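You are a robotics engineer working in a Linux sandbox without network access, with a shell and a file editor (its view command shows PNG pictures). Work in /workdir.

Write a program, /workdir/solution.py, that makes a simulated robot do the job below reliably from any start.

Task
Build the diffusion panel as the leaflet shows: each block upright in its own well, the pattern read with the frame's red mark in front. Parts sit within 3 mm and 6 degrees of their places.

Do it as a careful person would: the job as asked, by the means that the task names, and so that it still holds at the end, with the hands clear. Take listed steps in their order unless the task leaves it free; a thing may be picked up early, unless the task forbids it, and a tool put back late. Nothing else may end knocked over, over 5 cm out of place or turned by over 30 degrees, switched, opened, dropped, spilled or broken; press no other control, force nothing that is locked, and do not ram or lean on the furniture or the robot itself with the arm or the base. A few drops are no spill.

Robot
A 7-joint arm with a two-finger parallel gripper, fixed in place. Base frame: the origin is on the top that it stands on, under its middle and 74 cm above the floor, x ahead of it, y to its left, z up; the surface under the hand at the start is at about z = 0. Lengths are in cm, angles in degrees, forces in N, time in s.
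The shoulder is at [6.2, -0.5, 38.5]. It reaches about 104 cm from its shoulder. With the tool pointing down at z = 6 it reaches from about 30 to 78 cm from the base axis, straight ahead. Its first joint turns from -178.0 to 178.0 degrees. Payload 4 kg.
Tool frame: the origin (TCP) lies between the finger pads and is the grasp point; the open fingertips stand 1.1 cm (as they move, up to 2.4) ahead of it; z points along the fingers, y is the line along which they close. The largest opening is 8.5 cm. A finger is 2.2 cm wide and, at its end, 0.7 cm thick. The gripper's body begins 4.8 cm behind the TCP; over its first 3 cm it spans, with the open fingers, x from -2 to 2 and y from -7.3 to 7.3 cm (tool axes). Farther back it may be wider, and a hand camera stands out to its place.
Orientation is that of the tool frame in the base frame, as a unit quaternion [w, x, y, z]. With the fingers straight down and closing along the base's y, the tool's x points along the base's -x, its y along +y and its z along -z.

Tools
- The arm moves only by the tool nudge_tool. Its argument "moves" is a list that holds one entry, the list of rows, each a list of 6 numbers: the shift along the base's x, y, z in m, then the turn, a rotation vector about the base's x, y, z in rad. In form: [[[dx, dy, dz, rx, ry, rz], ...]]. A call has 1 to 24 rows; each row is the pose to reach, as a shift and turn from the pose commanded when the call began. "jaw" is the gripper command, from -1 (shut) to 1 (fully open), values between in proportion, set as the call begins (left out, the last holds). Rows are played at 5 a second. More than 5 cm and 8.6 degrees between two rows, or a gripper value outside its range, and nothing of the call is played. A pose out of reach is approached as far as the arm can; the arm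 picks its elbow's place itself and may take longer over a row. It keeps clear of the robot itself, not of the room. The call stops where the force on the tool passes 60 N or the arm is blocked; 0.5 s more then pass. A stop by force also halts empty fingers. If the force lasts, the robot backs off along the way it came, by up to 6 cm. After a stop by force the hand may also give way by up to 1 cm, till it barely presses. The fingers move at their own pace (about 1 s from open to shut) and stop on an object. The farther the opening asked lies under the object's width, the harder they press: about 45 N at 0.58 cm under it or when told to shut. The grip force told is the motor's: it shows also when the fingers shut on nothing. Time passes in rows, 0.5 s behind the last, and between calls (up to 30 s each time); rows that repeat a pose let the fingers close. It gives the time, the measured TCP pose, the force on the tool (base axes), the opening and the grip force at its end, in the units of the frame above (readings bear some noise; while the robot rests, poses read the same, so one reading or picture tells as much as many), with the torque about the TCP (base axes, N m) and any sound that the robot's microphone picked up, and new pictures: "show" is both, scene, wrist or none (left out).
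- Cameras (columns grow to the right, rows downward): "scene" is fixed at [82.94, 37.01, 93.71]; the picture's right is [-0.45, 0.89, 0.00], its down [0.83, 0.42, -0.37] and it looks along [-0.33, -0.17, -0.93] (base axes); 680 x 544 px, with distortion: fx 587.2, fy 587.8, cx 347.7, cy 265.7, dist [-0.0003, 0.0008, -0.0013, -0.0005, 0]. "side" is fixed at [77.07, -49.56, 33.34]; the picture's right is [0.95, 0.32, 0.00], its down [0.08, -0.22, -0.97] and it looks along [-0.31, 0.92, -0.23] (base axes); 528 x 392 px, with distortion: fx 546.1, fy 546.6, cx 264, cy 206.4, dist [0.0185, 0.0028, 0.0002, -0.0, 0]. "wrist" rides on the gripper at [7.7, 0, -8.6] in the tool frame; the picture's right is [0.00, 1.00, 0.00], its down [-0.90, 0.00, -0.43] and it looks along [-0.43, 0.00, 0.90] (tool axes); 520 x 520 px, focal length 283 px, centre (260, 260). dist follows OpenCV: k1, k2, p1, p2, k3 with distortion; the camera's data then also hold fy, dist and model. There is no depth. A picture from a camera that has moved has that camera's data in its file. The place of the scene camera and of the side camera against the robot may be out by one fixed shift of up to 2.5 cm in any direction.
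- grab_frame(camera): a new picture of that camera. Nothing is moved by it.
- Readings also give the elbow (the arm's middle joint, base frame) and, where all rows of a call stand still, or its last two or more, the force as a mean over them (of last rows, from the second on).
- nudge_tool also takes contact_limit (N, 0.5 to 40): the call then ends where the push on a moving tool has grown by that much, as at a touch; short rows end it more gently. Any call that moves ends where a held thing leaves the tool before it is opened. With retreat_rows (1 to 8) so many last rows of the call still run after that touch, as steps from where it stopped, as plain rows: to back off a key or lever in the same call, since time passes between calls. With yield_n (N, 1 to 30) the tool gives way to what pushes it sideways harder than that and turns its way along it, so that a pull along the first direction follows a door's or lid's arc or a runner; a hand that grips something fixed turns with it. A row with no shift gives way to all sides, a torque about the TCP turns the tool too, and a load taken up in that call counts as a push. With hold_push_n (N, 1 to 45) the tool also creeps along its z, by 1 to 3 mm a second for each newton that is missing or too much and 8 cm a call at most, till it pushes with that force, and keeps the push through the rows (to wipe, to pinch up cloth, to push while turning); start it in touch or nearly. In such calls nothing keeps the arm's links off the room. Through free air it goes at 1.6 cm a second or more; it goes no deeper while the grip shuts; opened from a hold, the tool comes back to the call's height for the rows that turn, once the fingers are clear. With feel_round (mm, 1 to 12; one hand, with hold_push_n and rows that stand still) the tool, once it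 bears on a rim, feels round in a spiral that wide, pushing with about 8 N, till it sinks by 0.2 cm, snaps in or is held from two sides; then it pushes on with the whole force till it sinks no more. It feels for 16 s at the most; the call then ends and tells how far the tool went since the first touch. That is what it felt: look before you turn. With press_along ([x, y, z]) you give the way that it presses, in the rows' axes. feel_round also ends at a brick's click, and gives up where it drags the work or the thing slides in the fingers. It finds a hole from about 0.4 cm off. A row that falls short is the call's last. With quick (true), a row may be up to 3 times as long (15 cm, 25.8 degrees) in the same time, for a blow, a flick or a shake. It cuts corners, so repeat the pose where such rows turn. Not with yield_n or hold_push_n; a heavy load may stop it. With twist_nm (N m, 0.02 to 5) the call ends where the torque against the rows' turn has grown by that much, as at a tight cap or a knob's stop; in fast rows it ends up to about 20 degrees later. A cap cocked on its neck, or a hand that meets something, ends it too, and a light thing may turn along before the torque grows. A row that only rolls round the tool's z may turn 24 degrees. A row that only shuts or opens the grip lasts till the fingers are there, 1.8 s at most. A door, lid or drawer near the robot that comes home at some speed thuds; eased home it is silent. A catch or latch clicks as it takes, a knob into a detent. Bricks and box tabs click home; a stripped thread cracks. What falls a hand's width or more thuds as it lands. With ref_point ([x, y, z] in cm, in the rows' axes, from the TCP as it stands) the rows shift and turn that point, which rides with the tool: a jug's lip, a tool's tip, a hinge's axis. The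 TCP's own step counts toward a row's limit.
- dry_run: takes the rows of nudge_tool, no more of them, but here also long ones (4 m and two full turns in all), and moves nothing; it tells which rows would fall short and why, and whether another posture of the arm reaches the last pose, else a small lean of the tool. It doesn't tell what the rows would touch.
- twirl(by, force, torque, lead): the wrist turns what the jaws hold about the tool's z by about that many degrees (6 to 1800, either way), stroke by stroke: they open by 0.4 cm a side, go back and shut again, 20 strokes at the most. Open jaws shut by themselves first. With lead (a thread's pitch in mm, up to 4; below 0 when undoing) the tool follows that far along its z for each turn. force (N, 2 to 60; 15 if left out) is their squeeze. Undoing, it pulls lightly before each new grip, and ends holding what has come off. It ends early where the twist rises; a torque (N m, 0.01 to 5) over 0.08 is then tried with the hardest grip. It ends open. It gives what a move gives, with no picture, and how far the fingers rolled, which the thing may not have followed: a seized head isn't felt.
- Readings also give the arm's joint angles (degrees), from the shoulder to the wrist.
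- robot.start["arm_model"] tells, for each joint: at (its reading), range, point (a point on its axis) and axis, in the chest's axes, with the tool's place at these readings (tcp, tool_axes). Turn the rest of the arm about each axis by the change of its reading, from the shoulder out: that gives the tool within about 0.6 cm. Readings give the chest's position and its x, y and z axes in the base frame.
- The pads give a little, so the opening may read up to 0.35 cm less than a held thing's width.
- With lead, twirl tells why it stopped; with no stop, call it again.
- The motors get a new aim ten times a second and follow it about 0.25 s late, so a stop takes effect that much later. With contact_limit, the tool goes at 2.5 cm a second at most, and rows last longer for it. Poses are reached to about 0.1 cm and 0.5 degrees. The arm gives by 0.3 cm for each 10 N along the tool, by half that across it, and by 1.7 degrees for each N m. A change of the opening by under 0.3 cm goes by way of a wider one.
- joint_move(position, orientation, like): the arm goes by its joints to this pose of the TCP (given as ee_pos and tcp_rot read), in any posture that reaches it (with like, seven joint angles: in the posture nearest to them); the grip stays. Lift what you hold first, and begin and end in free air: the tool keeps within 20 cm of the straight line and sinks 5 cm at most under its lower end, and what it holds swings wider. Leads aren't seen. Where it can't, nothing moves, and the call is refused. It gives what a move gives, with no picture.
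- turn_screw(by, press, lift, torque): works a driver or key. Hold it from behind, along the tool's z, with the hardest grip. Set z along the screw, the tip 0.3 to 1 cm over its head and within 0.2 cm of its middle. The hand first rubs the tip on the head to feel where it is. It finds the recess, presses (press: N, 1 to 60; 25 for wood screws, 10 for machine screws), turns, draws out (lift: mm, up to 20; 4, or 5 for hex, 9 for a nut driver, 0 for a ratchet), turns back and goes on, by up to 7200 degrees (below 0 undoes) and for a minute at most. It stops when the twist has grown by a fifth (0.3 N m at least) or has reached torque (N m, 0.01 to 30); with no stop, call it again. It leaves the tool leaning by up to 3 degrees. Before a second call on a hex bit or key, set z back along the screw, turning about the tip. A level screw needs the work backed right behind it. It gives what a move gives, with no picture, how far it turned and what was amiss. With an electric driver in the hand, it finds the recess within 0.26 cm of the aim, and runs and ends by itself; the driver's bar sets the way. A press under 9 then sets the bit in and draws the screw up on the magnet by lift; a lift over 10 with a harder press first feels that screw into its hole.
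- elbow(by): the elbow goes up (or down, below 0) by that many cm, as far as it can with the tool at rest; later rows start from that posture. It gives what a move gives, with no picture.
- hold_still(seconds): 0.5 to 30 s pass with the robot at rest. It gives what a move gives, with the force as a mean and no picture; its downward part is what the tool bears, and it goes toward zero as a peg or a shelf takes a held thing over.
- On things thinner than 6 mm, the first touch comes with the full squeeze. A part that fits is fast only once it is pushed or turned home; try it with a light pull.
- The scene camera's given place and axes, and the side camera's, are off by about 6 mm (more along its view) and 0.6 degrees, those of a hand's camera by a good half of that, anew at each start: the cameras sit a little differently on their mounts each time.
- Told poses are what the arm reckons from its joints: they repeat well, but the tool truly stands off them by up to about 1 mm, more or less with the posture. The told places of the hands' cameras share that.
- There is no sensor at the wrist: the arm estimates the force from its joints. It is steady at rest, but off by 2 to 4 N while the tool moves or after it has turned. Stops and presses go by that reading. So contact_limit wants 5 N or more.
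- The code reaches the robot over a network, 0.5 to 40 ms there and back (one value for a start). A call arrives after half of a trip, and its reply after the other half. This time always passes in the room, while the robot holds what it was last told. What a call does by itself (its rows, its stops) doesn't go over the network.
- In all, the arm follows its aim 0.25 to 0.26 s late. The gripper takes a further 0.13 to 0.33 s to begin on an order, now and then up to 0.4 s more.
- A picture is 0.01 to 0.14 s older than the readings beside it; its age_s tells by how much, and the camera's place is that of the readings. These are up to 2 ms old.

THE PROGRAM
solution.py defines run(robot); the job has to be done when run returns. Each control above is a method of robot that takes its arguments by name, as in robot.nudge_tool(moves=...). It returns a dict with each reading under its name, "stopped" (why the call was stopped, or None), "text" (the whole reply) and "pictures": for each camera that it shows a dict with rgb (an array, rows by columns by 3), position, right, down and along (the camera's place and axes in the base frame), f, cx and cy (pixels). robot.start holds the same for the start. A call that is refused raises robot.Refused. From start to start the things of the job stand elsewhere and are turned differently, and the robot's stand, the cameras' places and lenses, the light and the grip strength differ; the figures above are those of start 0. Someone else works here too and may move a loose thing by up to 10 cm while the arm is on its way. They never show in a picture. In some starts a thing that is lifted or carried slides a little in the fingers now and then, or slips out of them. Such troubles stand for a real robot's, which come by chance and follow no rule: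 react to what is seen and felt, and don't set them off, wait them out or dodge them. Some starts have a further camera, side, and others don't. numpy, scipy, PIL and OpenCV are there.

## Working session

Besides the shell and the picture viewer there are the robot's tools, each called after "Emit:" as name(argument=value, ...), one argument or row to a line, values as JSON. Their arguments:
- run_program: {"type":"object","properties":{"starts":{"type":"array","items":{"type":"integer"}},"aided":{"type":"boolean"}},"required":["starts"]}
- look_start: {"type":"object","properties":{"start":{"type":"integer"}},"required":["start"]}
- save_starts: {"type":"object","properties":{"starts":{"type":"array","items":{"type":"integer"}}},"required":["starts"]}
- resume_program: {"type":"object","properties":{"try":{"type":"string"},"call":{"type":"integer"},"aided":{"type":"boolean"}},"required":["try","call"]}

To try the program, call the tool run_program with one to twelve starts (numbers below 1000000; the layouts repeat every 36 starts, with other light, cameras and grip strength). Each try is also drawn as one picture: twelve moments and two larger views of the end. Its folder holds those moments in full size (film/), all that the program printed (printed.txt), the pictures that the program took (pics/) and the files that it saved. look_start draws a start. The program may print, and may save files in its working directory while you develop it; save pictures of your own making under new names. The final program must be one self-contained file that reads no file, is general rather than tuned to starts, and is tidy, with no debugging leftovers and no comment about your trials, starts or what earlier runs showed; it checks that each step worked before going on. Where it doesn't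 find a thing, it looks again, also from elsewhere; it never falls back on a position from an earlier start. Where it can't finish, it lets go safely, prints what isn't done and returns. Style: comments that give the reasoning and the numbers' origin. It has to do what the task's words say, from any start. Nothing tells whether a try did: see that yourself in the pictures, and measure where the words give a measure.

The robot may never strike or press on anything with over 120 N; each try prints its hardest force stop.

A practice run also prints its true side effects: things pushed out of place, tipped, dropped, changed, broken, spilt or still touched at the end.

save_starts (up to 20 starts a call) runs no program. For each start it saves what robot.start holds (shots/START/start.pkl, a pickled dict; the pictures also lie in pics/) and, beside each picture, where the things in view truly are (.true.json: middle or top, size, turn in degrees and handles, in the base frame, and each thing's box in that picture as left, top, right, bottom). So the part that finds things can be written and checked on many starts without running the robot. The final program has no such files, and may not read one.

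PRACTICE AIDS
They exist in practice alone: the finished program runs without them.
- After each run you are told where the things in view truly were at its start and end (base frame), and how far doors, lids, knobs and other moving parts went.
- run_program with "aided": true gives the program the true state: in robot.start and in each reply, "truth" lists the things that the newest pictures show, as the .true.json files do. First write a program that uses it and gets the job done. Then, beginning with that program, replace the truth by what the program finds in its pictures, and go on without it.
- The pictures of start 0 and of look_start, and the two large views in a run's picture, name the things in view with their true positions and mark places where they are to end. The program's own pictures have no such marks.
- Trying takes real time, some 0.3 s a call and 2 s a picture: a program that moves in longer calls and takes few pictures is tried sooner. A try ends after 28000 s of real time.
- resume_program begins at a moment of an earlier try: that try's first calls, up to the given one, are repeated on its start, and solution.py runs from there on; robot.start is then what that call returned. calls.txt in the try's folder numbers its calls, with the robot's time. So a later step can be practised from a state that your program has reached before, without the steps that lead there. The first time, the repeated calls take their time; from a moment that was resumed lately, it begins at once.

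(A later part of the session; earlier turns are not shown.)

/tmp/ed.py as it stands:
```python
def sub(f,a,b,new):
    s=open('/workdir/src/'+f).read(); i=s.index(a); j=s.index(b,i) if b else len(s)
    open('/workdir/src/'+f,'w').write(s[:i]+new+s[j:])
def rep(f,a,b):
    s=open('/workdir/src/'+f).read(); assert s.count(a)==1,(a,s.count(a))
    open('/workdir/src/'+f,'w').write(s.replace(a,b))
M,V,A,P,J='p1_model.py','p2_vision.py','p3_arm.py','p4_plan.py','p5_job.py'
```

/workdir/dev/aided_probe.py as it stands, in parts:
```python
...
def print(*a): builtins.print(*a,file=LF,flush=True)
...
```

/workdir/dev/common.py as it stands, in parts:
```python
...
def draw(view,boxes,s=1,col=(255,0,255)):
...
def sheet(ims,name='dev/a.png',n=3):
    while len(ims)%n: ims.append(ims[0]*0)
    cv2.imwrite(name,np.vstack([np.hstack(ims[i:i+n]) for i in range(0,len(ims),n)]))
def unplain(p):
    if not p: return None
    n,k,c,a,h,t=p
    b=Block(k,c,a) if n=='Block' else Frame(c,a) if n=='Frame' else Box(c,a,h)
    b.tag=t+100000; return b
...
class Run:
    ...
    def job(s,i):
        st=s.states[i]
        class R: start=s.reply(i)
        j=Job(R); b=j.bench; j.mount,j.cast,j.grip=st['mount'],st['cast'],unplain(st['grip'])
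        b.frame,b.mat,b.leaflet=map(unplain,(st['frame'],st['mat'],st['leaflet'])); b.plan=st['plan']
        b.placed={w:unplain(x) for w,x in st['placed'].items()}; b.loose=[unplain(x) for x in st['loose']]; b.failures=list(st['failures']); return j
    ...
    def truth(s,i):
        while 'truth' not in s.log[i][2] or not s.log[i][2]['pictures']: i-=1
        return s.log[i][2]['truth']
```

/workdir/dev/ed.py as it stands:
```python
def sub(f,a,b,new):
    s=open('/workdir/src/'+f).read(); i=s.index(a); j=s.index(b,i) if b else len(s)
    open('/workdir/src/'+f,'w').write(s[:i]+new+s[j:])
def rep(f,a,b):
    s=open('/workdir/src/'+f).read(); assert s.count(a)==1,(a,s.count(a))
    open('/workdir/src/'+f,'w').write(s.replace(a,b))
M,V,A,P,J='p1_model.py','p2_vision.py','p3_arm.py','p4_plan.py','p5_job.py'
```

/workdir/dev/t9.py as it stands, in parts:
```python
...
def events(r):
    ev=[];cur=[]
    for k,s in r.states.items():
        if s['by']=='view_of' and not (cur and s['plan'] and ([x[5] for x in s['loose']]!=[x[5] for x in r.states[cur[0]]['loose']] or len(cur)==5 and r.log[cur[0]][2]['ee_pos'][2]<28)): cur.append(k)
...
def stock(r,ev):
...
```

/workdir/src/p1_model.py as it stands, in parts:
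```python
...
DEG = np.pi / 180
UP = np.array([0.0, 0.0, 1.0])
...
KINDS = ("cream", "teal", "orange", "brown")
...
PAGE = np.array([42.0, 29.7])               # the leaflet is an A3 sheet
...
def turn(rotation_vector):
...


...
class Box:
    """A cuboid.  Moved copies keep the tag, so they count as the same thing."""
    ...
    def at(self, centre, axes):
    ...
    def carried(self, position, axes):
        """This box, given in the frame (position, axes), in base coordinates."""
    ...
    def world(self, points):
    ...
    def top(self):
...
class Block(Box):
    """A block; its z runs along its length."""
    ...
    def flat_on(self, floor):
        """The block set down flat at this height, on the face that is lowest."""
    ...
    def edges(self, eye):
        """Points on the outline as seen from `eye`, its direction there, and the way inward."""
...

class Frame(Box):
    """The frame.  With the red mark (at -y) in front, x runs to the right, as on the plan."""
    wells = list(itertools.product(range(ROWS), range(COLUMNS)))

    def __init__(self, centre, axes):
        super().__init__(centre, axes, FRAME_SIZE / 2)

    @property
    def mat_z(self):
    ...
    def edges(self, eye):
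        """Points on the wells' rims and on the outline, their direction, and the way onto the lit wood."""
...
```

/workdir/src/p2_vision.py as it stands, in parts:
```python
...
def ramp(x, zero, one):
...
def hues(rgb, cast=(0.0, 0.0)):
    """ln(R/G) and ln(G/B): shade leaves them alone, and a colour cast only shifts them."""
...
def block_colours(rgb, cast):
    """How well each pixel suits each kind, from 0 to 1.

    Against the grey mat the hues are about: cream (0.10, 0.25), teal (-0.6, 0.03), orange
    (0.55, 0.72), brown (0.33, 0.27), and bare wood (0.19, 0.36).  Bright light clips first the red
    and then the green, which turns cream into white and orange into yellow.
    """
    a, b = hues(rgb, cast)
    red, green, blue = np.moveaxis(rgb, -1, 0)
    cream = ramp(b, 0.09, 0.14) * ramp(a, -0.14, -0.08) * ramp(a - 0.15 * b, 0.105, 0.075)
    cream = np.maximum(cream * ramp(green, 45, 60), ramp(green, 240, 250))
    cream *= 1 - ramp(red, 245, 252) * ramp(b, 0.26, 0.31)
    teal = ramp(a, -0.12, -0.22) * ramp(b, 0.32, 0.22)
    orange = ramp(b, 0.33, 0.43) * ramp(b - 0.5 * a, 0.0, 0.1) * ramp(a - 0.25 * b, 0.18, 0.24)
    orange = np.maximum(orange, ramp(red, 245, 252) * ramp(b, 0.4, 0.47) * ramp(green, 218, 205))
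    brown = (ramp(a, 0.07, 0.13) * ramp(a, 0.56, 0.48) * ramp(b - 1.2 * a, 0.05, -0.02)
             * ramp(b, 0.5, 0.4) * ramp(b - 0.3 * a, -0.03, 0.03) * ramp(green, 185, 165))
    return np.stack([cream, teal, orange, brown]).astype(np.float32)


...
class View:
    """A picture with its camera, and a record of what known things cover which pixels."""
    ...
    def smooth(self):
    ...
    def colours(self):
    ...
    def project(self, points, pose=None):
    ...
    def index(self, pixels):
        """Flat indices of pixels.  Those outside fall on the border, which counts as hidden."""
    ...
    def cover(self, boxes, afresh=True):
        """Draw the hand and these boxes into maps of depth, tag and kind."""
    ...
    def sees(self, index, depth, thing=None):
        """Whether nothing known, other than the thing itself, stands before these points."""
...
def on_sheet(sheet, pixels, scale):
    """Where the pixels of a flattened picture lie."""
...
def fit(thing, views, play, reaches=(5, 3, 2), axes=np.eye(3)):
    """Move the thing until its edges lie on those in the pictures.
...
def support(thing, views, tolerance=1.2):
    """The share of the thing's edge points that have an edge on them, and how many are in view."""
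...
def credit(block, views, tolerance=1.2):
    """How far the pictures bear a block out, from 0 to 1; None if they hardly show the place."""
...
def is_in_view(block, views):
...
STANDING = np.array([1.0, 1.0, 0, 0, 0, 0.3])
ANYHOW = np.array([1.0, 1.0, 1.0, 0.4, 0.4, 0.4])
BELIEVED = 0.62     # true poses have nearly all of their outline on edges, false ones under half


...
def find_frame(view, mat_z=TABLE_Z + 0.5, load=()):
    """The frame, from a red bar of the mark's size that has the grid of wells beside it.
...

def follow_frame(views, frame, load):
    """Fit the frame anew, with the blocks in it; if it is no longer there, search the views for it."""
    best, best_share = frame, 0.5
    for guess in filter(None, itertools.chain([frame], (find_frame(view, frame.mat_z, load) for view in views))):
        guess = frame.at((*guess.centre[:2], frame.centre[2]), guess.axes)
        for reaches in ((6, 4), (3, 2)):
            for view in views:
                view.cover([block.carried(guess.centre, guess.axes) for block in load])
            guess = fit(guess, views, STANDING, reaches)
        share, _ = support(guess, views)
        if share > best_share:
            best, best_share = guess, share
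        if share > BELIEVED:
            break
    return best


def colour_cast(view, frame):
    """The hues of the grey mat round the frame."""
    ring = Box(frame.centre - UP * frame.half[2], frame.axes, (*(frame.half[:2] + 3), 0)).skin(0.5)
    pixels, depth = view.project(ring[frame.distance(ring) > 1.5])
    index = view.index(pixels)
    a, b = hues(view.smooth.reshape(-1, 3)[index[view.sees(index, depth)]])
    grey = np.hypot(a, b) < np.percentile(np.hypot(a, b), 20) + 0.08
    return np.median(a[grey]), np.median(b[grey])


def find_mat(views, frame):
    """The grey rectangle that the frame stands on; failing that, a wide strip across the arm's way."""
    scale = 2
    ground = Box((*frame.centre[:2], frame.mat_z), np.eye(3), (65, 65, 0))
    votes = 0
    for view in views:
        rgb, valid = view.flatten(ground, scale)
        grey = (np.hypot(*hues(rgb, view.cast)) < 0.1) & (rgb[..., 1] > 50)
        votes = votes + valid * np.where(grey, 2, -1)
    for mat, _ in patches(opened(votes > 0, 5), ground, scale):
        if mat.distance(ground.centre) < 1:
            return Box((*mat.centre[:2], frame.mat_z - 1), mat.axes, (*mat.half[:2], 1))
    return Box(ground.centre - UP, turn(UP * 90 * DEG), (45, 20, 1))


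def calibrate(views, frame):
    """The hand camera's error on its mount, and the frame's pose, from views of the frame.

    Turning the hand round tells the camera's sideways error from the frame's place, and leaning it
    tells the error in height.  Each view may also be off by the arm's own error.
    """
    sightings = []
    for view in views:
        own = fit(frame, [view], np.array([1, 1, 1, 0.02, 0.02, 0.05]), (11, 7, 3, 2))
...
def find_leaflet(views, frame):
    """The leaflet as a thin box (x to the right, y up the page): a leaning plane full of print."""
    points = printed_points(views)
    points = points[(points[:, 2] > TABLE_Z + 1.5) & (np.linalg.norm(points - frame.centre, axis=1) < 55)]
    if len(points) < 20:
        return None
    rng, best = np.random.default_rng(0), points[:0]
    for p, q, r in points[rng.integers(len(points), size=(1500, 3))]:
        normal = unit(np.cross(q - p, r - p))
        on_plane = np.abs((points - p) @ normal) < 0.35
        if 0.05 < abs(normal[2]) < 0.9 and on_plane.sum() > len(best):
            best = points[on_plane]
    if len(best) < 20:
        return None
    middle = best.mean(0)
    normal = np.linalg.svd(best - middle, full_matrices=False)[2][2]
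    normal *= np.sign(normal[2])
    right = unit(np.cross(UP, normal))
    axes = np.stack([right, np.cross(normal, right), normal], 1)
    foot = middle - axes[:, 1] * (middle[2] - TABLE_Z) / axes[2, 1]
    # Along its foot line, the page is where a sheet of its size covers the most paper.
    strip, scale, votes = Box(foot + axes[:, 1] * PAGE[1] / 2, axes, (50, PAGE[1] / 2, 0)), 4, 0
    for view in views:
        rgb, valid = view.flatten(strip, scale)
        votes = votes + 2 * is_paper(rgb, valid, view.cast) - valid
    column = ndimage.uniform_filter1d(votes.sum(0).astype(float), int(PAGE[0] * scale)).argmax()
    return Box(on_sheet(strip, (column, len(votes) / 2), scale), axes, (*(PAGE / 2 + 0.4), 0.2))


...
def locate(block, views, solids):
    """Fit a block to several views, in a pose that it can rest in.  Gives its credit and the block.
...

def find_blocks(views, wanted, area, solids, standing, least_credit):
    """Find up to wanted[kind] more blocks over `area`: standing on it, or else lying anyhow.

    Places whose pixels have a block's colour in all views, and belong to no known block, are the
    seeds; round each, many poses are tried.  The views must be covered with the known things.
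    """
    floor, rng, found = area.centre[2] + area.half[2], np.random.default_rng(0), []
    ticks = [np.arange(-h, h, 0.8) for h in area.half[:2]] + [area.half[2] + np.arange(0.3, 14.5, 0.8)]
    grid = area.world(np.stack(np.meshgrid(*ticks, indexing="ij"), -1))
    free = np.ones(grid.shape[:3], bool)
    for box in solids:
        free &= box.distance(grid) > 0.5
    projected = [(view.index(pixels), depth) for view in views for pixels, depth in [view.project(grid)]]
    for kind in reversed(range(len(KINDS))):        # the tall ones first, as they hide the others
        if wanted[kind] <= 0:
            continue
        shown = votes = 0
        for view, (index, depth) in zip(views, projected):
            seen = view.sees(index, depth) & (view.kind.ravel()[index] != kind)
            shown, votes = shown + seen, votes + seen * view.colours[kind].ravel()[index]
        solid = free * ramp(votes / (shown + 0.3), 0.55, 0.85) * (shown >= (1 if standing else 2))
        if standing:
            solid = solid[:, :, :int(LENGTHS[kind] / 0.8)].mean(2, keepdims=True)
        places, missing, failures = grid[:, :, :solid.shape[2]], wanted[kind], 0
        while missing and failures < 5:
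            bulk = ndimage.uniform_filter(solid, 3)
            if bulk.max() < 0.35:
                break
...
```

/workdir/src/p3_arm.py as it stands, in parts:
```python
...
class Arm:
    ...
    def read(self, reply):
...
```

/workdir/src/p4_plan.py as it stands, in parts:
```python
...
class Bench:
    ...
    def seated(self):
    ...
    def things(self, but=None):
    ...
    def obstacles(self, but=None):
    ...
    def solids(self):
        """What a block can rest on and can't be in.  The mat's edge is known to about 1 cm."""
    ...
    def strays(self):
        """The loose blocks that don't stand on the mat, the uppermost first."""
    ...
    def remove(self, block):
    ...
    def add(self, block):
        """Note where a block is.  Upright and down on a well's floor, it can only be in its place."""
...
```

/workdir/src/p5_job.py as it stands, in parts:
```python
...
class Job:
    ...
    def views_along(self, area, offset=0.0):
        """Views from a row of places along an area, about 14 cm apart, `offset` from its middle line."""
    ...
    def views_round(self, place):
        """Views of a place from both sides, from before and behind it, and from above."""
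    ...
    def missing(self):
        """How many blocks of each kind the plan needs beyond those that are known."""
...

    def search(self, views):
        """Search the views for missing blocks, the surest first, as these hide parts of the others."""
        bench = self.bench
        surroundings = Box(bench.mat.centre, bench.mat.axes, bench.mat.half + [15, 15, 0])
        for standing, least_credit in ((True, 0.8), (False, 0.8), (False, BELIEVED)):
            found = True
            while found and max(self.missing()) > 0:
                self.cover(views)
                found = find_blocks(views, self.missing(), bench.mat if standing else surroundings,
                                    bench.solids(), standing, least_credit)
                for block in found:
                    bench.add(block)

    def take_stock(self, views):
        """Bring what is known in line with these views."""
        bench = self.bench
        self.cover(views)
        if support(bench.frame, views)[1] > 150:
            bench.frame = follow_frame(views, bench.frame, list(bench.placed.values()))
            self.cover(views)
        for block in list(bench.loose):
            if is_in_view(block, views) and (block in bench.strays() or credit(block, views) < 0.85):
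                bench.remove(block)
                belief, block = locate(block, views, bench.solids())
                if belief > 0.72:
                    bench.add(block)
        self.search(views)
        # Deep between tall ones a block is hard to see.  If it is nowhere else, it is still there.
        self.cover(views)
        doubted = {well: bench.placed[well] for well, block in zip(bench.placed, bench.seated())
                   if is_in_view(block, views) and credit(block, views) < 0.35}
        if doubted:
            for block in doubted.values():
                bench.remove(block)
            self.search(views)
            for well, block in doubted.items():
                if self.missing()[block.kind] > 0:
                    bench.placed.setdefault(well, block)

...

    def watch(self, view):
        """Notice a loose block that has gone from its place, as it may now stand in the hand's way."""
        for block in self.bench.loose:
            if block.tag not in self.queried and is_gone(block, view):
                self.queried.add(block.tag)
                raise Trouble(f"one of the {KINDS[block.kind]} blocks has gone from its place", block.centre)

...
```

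View /workdir/dev/a.png

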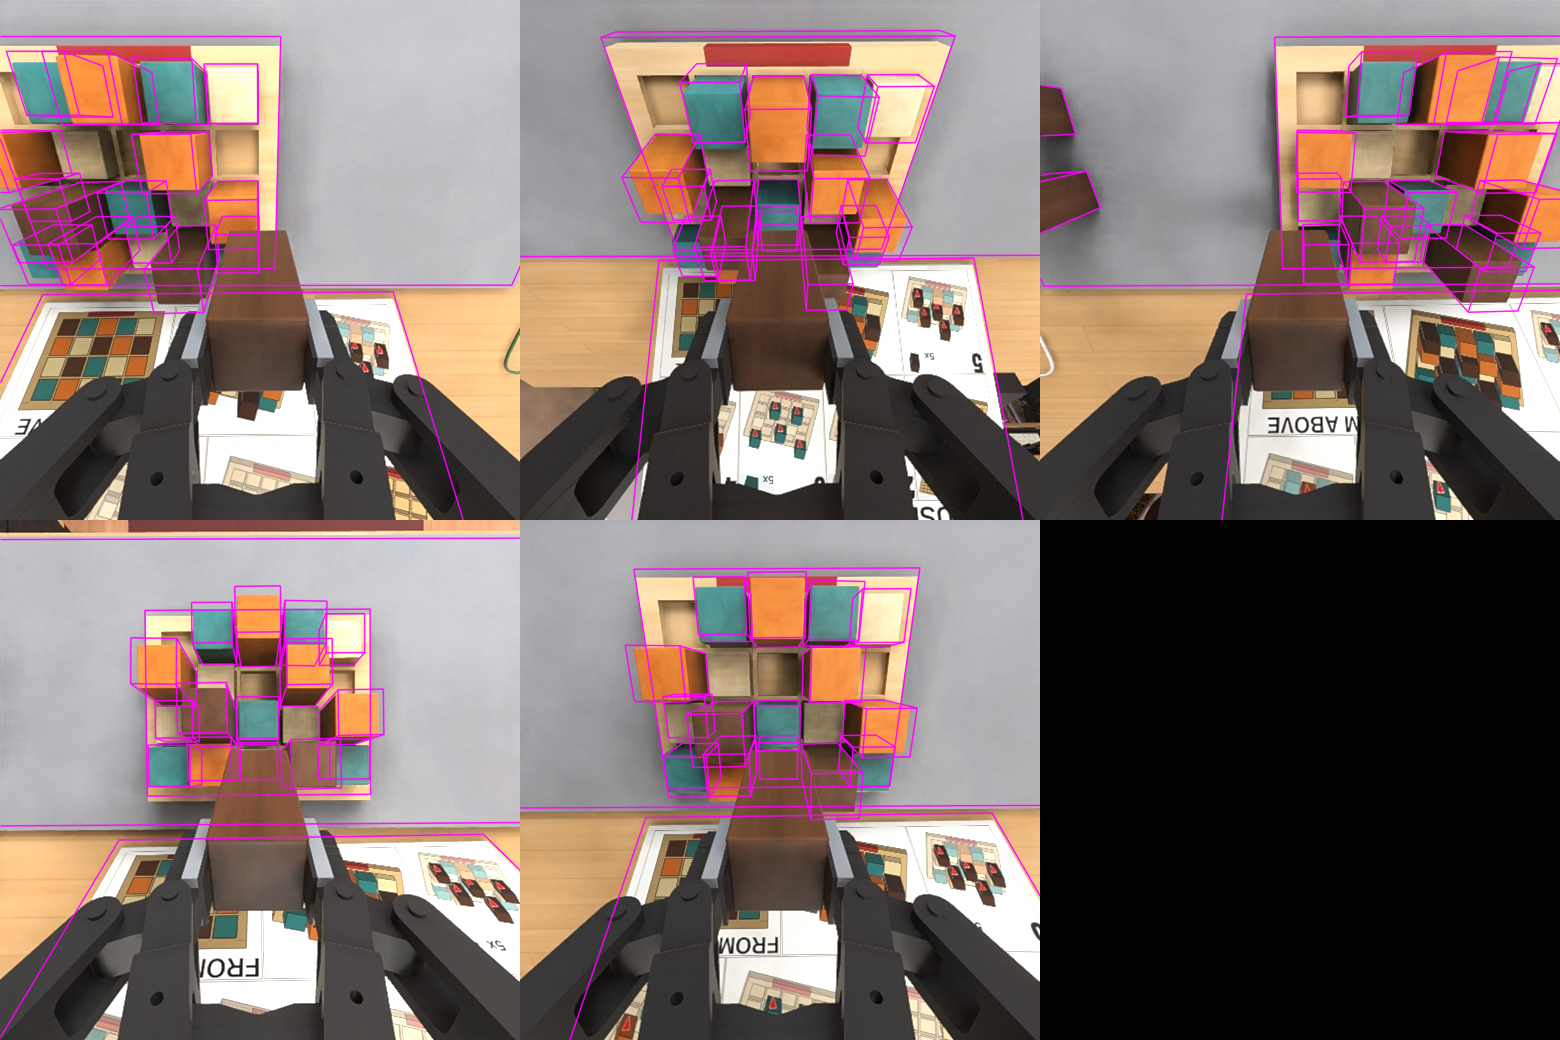

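```bash
cd /workdir && python3 - <<'E'
exec(open('/workdir/dev/ed.py').read())
sub(V,'def follow_frame','def colour_cast','''def follow_frame(views, frame, load, others):
    """Fit the frame anew, with the blocks in it; if it is no longer there, search the views for it."""
    best, best_share = frame, 0.4
    for guess in filter(None, itertools.chain([frame], (find_frame(view, frame.mat_z, load) for view in views))):
        guess = frame.at((*guess.centre[:2], frame.centre[2]), guess.axes)
        for reaches in ((9, 7, 5), (3, 2)):
            for view in views:
                view.cover(others + [block.carried(guess.centre, guess.axes) for block in load])
            guess = fit(guess, views, STANDING, reaches)
        share, _ = support(guess, views, 1.5)
        if share > best_share:
            best, best_share = guess, share
        if share > BELIEVED:
            break
    return best


''')
rep(J,'list(bench.placed.values()))','list(bench.placed.values()), bench.loose)')
rep(M,'''class Frame(Box):''','''class Leaflet(Box):
    """The leaflet; x runs to the right, y up the page."""
    kind = -2

    def __init__(self, centre, axes):
        super().__init__(centre, axes, (*(PAGE / 2 + 0.4), 0.2))


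class Frame(Box):''')
rep(V,'''    return Box(on_sheet(strip, (column, len(votes) / 2), scale), axes, (*(PAGE / 2 + 0.4), 0.2))''','''    return Leaflet(on_sheet(strip, (column, len(votes) / 2), scale), axes)''')
rep(V,'''"""The leaflet as a thin box (x to the right, y up the page): a leaning plane full of print."""''','''"""The leaflet: a leaning plane full of print."""''')
rep(V,'''            seen = view.sees(index, depth) & (view.kind.ravel()[index] != kind)
''','''            behind = view.kind.ravel()[index]       # the print has all the blocks' colours
            seen = view.sees(index, depth) & (behind != kind) & (behind != Leaflet.kind)
''')
sub(J,'    def search','    def watch','''    def search(self, views, least_credit=SURE):
        """Search the views for missing blocks; each that is found explains why parts of others are hidden."""
        bench = self.bench
        for standing in (True, False):
            found = True
            while found and max(self.missing()) > 0:
                self.cover(views)
                found = find_blocks(views, self.missing(), bench.mat, bench.solids(), standing, least_credit)
                for block in found:
                    bench.add(block)

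    def take_stock(self, views):
        """Bring what is known in line with these views."""
        bench = self.bench
        self.cover(views)
        if support(bench.frame, views)[1] > 150:
            bench.frame = follow_frame(views, bench.frame, list(bench.placed.values()), bench.loose)
            self.cover(views)
        for block in list(bench.loose):
            if is_in_view(block, views) and (block in bench.strays() or credit(block, views) < 0.85):
                bench.remove(block)
                belief, block = locate(block, views, bench.solids())
                if belief > 0.72:
                    bench.add(block)
        self.search(views)
        # Deep between tall ones a block is hard to see.  Unless it turns up elsewhere, it is still there.
        for block in bench.seated():
            if is_in_view(block, views) and credit(block, views) < 0.3:
                wanted = [kind == block.kind for kind in range(len(KINDS))]
                for other in find_blocks(views, wanted, bench.mat, bench.solids(), False, SURE):
                    bench.remove(block)
                    bench.add(other)

    def look_over(self, place):
        """Look round a place; if a block is then missing, over the whole mat, and then along its edges.

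        Only when it is nowhere to be seen clearly is a doubtful sighting taken for it.
        """
        mat = self.bench.mat
        rounds = [self.views_round(place)]
        self.take_stock(rounds[0])
        for margin, offset in ((0, 0), (8, -mat.half[1]), (8, mat.half[1])):
            if max(self.missing()) > 0:
                rounds.append(self.views_along(Box(mat.centre, mat.axes, mat.half + margin), offset))
                self.take_stock(rounds[-1])
        for views in rounds:
            self.search(views, BELIEVED)

''')
rep(V,'''BELIEVED = 0.62     # true poses have nearly all of their outline on edges, false ones under half
''','''# True poses have nearly all of their outline on edges, false ones seldom over half.
SURE, BELIEVED = 0.78, 0.62
''')
sub(V,'def find_blocks','    free = np.ones','''def find_blocks(views, wanted, mat, solids, standing, least_credit):
    """Find up to wanted[kind] more blocks: standing on the mat, or else lying anyhow within 15 cm of it.

    Places whose pixels have a block's colour in all views, and belong to no known block, are the
    seeds; round each, many poses are tried.  The views must be covered with the known things.
    """
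    floor, rng, found = mat.top(), np.random.default_rng(0), []
    ticks = [np.arange(-h, h, 0.8) for h in mat.half[:2] + (0 if standing else 15)]
    grid = mat.world(np.stack(np.meshgrid(*ticks, mat.half[2] + np.arange(0.3, 14.5, 0.8), indexing="ij"), -1))
''')
E
sed -i "s/else Box(c,a,h)/else Leaflet(c,a) if abs(h[2]-.2)<1e-6 else Box(c,a,h)/" dev/common.py
cat > dev/t10.py <<'P'
__name__='x'; exec(open('/workdir/dev/t9.py').read())
ims=[]
for n,ks in (('010_start35',(0,1)),('010_start5',(4,))):
    r=Run(n); j,views=stock(r,events(r)[0]); print(j.bench.mat.centre,j.bench.mat.half)
    ims+=[draw(views[k],j.bench.obstacles()) for k in ks]
    for t in r.truth(10):
        if t['name']=='panel block':
            b=Block(int(t['size'][2]-3)//2,t['centre'],turn(UP*t['yaw']*DEG)); b=fit(b.flat_on(j.bench.frame.mat_z),views,STANDING)
            near=min(j.bench.loose,key=lambda x:np.linalg.norm(x.centre-b.centre))
            if np.linalg.norm(near.centre-b.centre)<2: b.tag=near.tag
            if credit(b,views)<.88: print(b.centre,round(credit(b,views),2),np.array([credit(b,[v]) or -1 for v in views]))
sheet(ims)
P
python3 dev/t10.py 2>&1 | head -30
```

```text
010_start35 2 9 18s [0, 0, 1, 0] 0 0 [] [([53.6, -3.9, 4.4], 0, 'T[52.35  2.01  3.35] l0')]
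[51.49 26.99 -0.15] [39.75 17.25  1.  ]
[53.64 -3.87  4.35] 0.49 [-1.   -1.   -1.    0.97 -1.    0.97 -1.   -1.   -1.  ]
010_start5 3 9 21s [0, 0, 0, 0] 0 0 ['B[53.03 59.39  4.5 ] l0'] [([53.0, 59.3, 5.4], 0, 'B[53.03 59.39  4.5 ] l0')]
[50.69 20.13 -0.08] [32.41 16.15  1.  ]
[54.34 51.91  3.42] 0.86 [-1.   -1.    1.    0.9   0.82 -1.   -1.    1.    0.75]
[59.46  2.14  2.42] 0.86 [ 0.78  0.9   0.94 -1.   -1.    0.83 -1.   -1.   -1.  ]
[52.38 -4.78  4.42] 0.79 [ 0.74  0.83  0.62 -1.   -1.    1.   -1.   -1.   -1.  ]
```

View /workdir/dev/a.png

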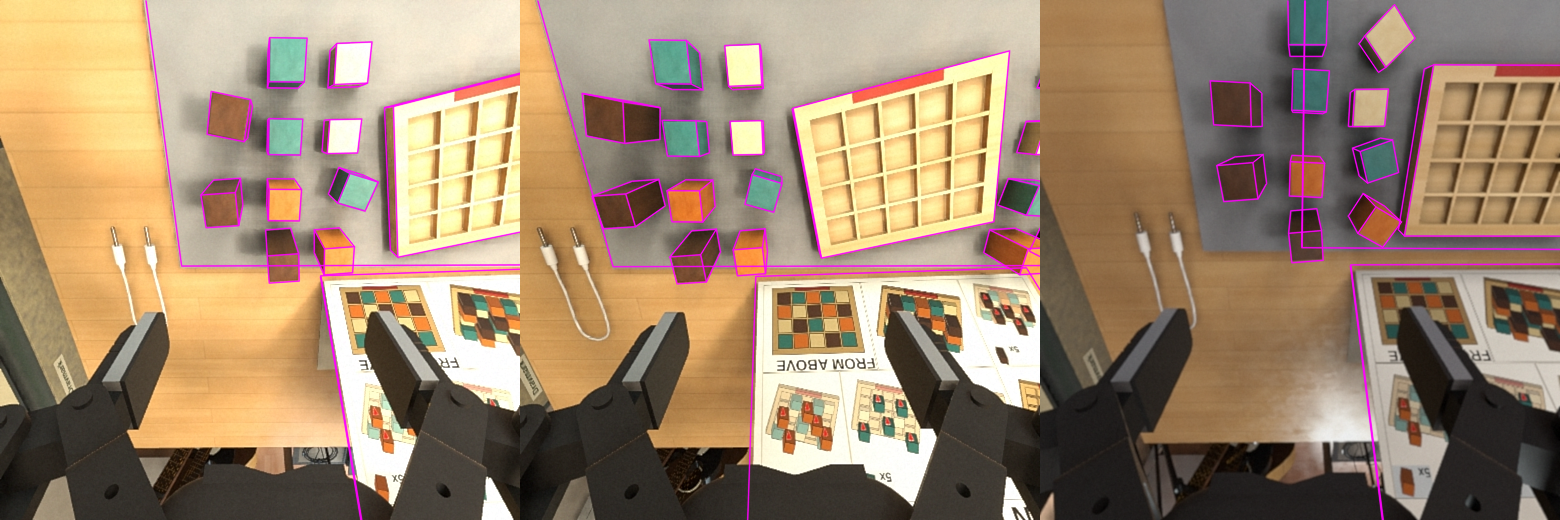

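```bash
cd /workdir && cat > dev/t10.py <<'P'
__name__='x'; exec(open('/workdir/dev/t9.py').read())
r=Run('010_start35'); ev=events(r)[0]; j=r.job(30); 
b=Block(2,[53.64,-3.87,4.35],turn(UP*-62*DEG))
def px(v,p):
    u,d=v.project(np.array(p)); i=v.index(u); return v.smooth.reshape(-1,3)[i].astype(int),v.colours.reshape(4,-1)[:,i]
for k in ev[:5]:
    v=r.view(k,j); print(k,*px(v,b.world([0,0,3.5])),'frame',*px(v,j.bench.frame.world([-11,0,1.25])),'table',*px(v,[45,-18,0]),'cream',*px(v,[52.3,9,3.9]))
import inspect
src=open('/workdir/src/p2_vision.py').read(); f=src[src.index('def find_mat'):src.index('def calibrate')]
D=[]
for n in ['010_start%d'%s for s in (0,3,5,9,28,35)]+['008_start%d'%s for s in (1,17,21)]:
    r=Run(n); j=r.job(min(k for k,s in r.states.items() if s['plan'])); j.bench.loose=[]; D.append(([r.view(k,j) for k in events(r)[0]],j.bench.frame))
S=[]
for p in sorted(glob.glob('/workdir/shots/*/start.pkl')):
    v=View(pickle.load(open(p,'rb'))['pictures']['scene']); fr=find_frame(v)
    if fr: v.cast=colour_cast(v,fr); S.append(([v],fr))
for th,lo in ((0.1,50),(0.15,40),(0.2,40)):
    exec(f.replace('< 0.1)',f'< {th})').replace('> 50',f'> {lo}'))
    print(th,np.array([find_mat(*d).half[:2] for d in D]).T); h=np.array([find_mat(*d).half[:2] for d in S]); print(len(h),np.sort(h,0)[[0,1,2,3,-3,-2,-1]].T)
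P
python3 dev/t10.py 2>&1 | head -30
```

```text
2 [250 236 160] [0.95 0.   0.   0.  ] frame [253 252 177] [1. 0. 0. 0.] table [251 239 186] [0.73 0.   0.   0.  ] cream [254 252 168] [0.68 0.   0.   0.  ]
3 [131 101  60] [0. 0. 0. 0.] frame [254 250 171] [1. 0. 0. 0.] table [129 185 158] [0. 1. 0. 0.] cream [144 109  64] [0. 0. 0. 0.]
4 [85 46 16] [0. 0. 1. 0.] frame [254 253 171] [0.85 0.   0.   0.  ] table [56 17  4] [0. 0. 1. 0.] cream [253 252 215] [1. 0. 0. 0.]
5 [254 194  96] [0. 0. 1. 0.] frame [254 254 169] [0.54 0.   0.   0.  ] table [253 236 147] [0. 0. 0. 0.] cream [254 254 219] [1. 0. 0. 0.]
6 [254 225 134] [0. 0. 0. 0.] frame [254 236 149] [0. 0. 0. 0.] table [254 254 187] [1. 0. 0. 0.] cream [254 254 185] [1. 0. 0. 0.]
0.1 [[39.5  39.5  32.41 39.5  39.75 39.75 39.5  39.5  39.5 ]
 [16.   16.   16.15 16.   16.25 17.25 16.   16.   16.25]]
36 [[39.5  39.5  39.5  39.5  39.83 39.85 39.86]
 [13.5  16.   16.   16.   16.33 16.34 16.36]]
0.15 [[39.75 39.5  32.56 39.5  39.81 39.75 39.5  39.5  39.75]
 [16.   16.   16.42 16.   16.58 17.5  16.   16.   16.25]]
36 [[39.5  39.5  39.5  39.5  40.   41.25 52.1 ]
 [16.   16.   16.   16.   16.4  16.4  16.43]]
0.2 [[40.   39.5  39.75 39.5  39.82 49.5  39.5  39.75 39.75]
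 [16.25 16.25 16.5  16.25 16.66 17.75 16.5  16.5  16.75]]
36 [[27.05 39.75 39.75 39.75 42.25 52.   52.15]
 [16.25 16.25 16.25 16.25 16.52 23.51 27.75]]
```

```bash
cd /workdir && python3 - <<'E'
exec(open('/workdir/dev/ed.py').read())
rep(V,'''    orange = np.maximum(orange, ramp(red, 245, 252) * ramp(b, 0.4, 0.47) * ramp(green, 218, 205))
''','''    yellow = np.maximum(ramp(b, 0.4, 0.47) * ramp(green, 218, 205), 0.6 * ramp(b, 0.3, 0.36) * ramp(green, 246, 238))
    orange = np.maximum(orange, ramp(red, 245, 252) * yellow)
''')
rep(V,'''        grey = (np.hypot(*hues(rgb, view.cast)) < 0.1) & (rgb[..., 1] > 50)
''','''        a, b = hues(rgb, view.cast)
        grey = (np.hypot(a + 0.04, b + 0.05) < 0.16) & (rgb[..., 1] > 45)     # daylight makes parts bluish
''')
E
sed -i 's/for th,lo in .*/for th,lo in ((0.1,50),):/' dev/t10.py; python3 dev/t10.py 2>&1 | tail -4;  python3 dev/t9.py 010_start0:0:10 010_start35:0:10 010_start3:0:300 008_start17:0:10 008_start17:669:800 > /tmp/o1 2>&1 & python3 dev/t9.py 010_start28:0:100 010_start9:0:470 010_start5:0:100 008_start35:0:181 008_start3:0:100 008_start1 >/tmp/o2 2>&1; wait; cat /tmp/o1 /tmp/o2 | cut -c1-200 | grep -v '\[0, 0, 0, 0\] \([0-9]*\) \1 \[\] $'
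```

```text
0.1 [[39.5  39.5  32.25 39.5  39.75 39.75 39.5  39.5  39.5 ]
 [16.   16.   16.25 16.   16.25 17.25 16.   16.   16.25]]
36 [[39.5  39.5  39.5  39.5  39.83 39.85 39.86]
 [13.5  16.   16.   16.   16.33 16.33 16.33]]
010_start3 249 5 3s [0, 0, 0, 0] 17 17 ['B[38.62 58.71  2.74] l90'] 
008_start17 669 5 2s [0, 0, 0, 0] 14 14 ['O[ 55.76 -14.64   2.41] l80'] [([53.0, 22.9, 4.9], 0, 'T[52.93 23.23  4.8 ] l0'), ([44.8, 22.8, 3.9], 0, 'C[44.73 23.17  3.8 ] l0'), ([40.7, 18.7, 4.9], 0, 'T
010_start9 184 5 1s [0, 0, 0, 0] 7 9 [] 
010_start9 206 5 1s [0, 0, 0, 0] 8 8 ['C[60.82 -0.49  2.73] l89'] 
010_start9 222 5 1s [0, 0, 0, 0] 3 6 ['C[53.03 18.82  3.96] l5', 'C[60.82 -0.49  2.73] l89'] [([53.0, 18.8, 3.9], 0, 'C[53.03 18.82  3.96] l5')]
010_start9 446 5 5s [2, 0, 0, 0] 5 15 [] [([48.9, 31.2, 3.9], 0, 'T[52.9  31.14  4.92] l0'), ([44.8, 22.9, 3.9], 0, 'T[44.71 27.03  4.92] l0')]
010_start9 454 7 6s [1, 0, 0, 0] 15 16 [] [([44.8, 22.9, 3.9], 0, 'T[44.72 27.03  4.92] l0')]
010_start5 3 9 14s [0, 0, 0, 0] 0 0 ['B[53.03 59.39  4.5 ] l0'] [([53.0, 59.3, 5.4], 0, 'B[53.03 59.39  4.5 ] l0')]
008_start35 13 5 2s [0, 0, 1, 0] 0 0 [] [([53.6, -3.9, 4.4], 0, 'T[52.36  2.01  3.35] l0')]
008_start35 180 5 1s [0, 0, 0, 0] 9 9 ['T[56.21 43.43  2.65] l90'] 
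008_start3 96 5 2s [0, 0, 0, 0] 5 5 ['T[42.54  5.98  2.67] l90'] 
```

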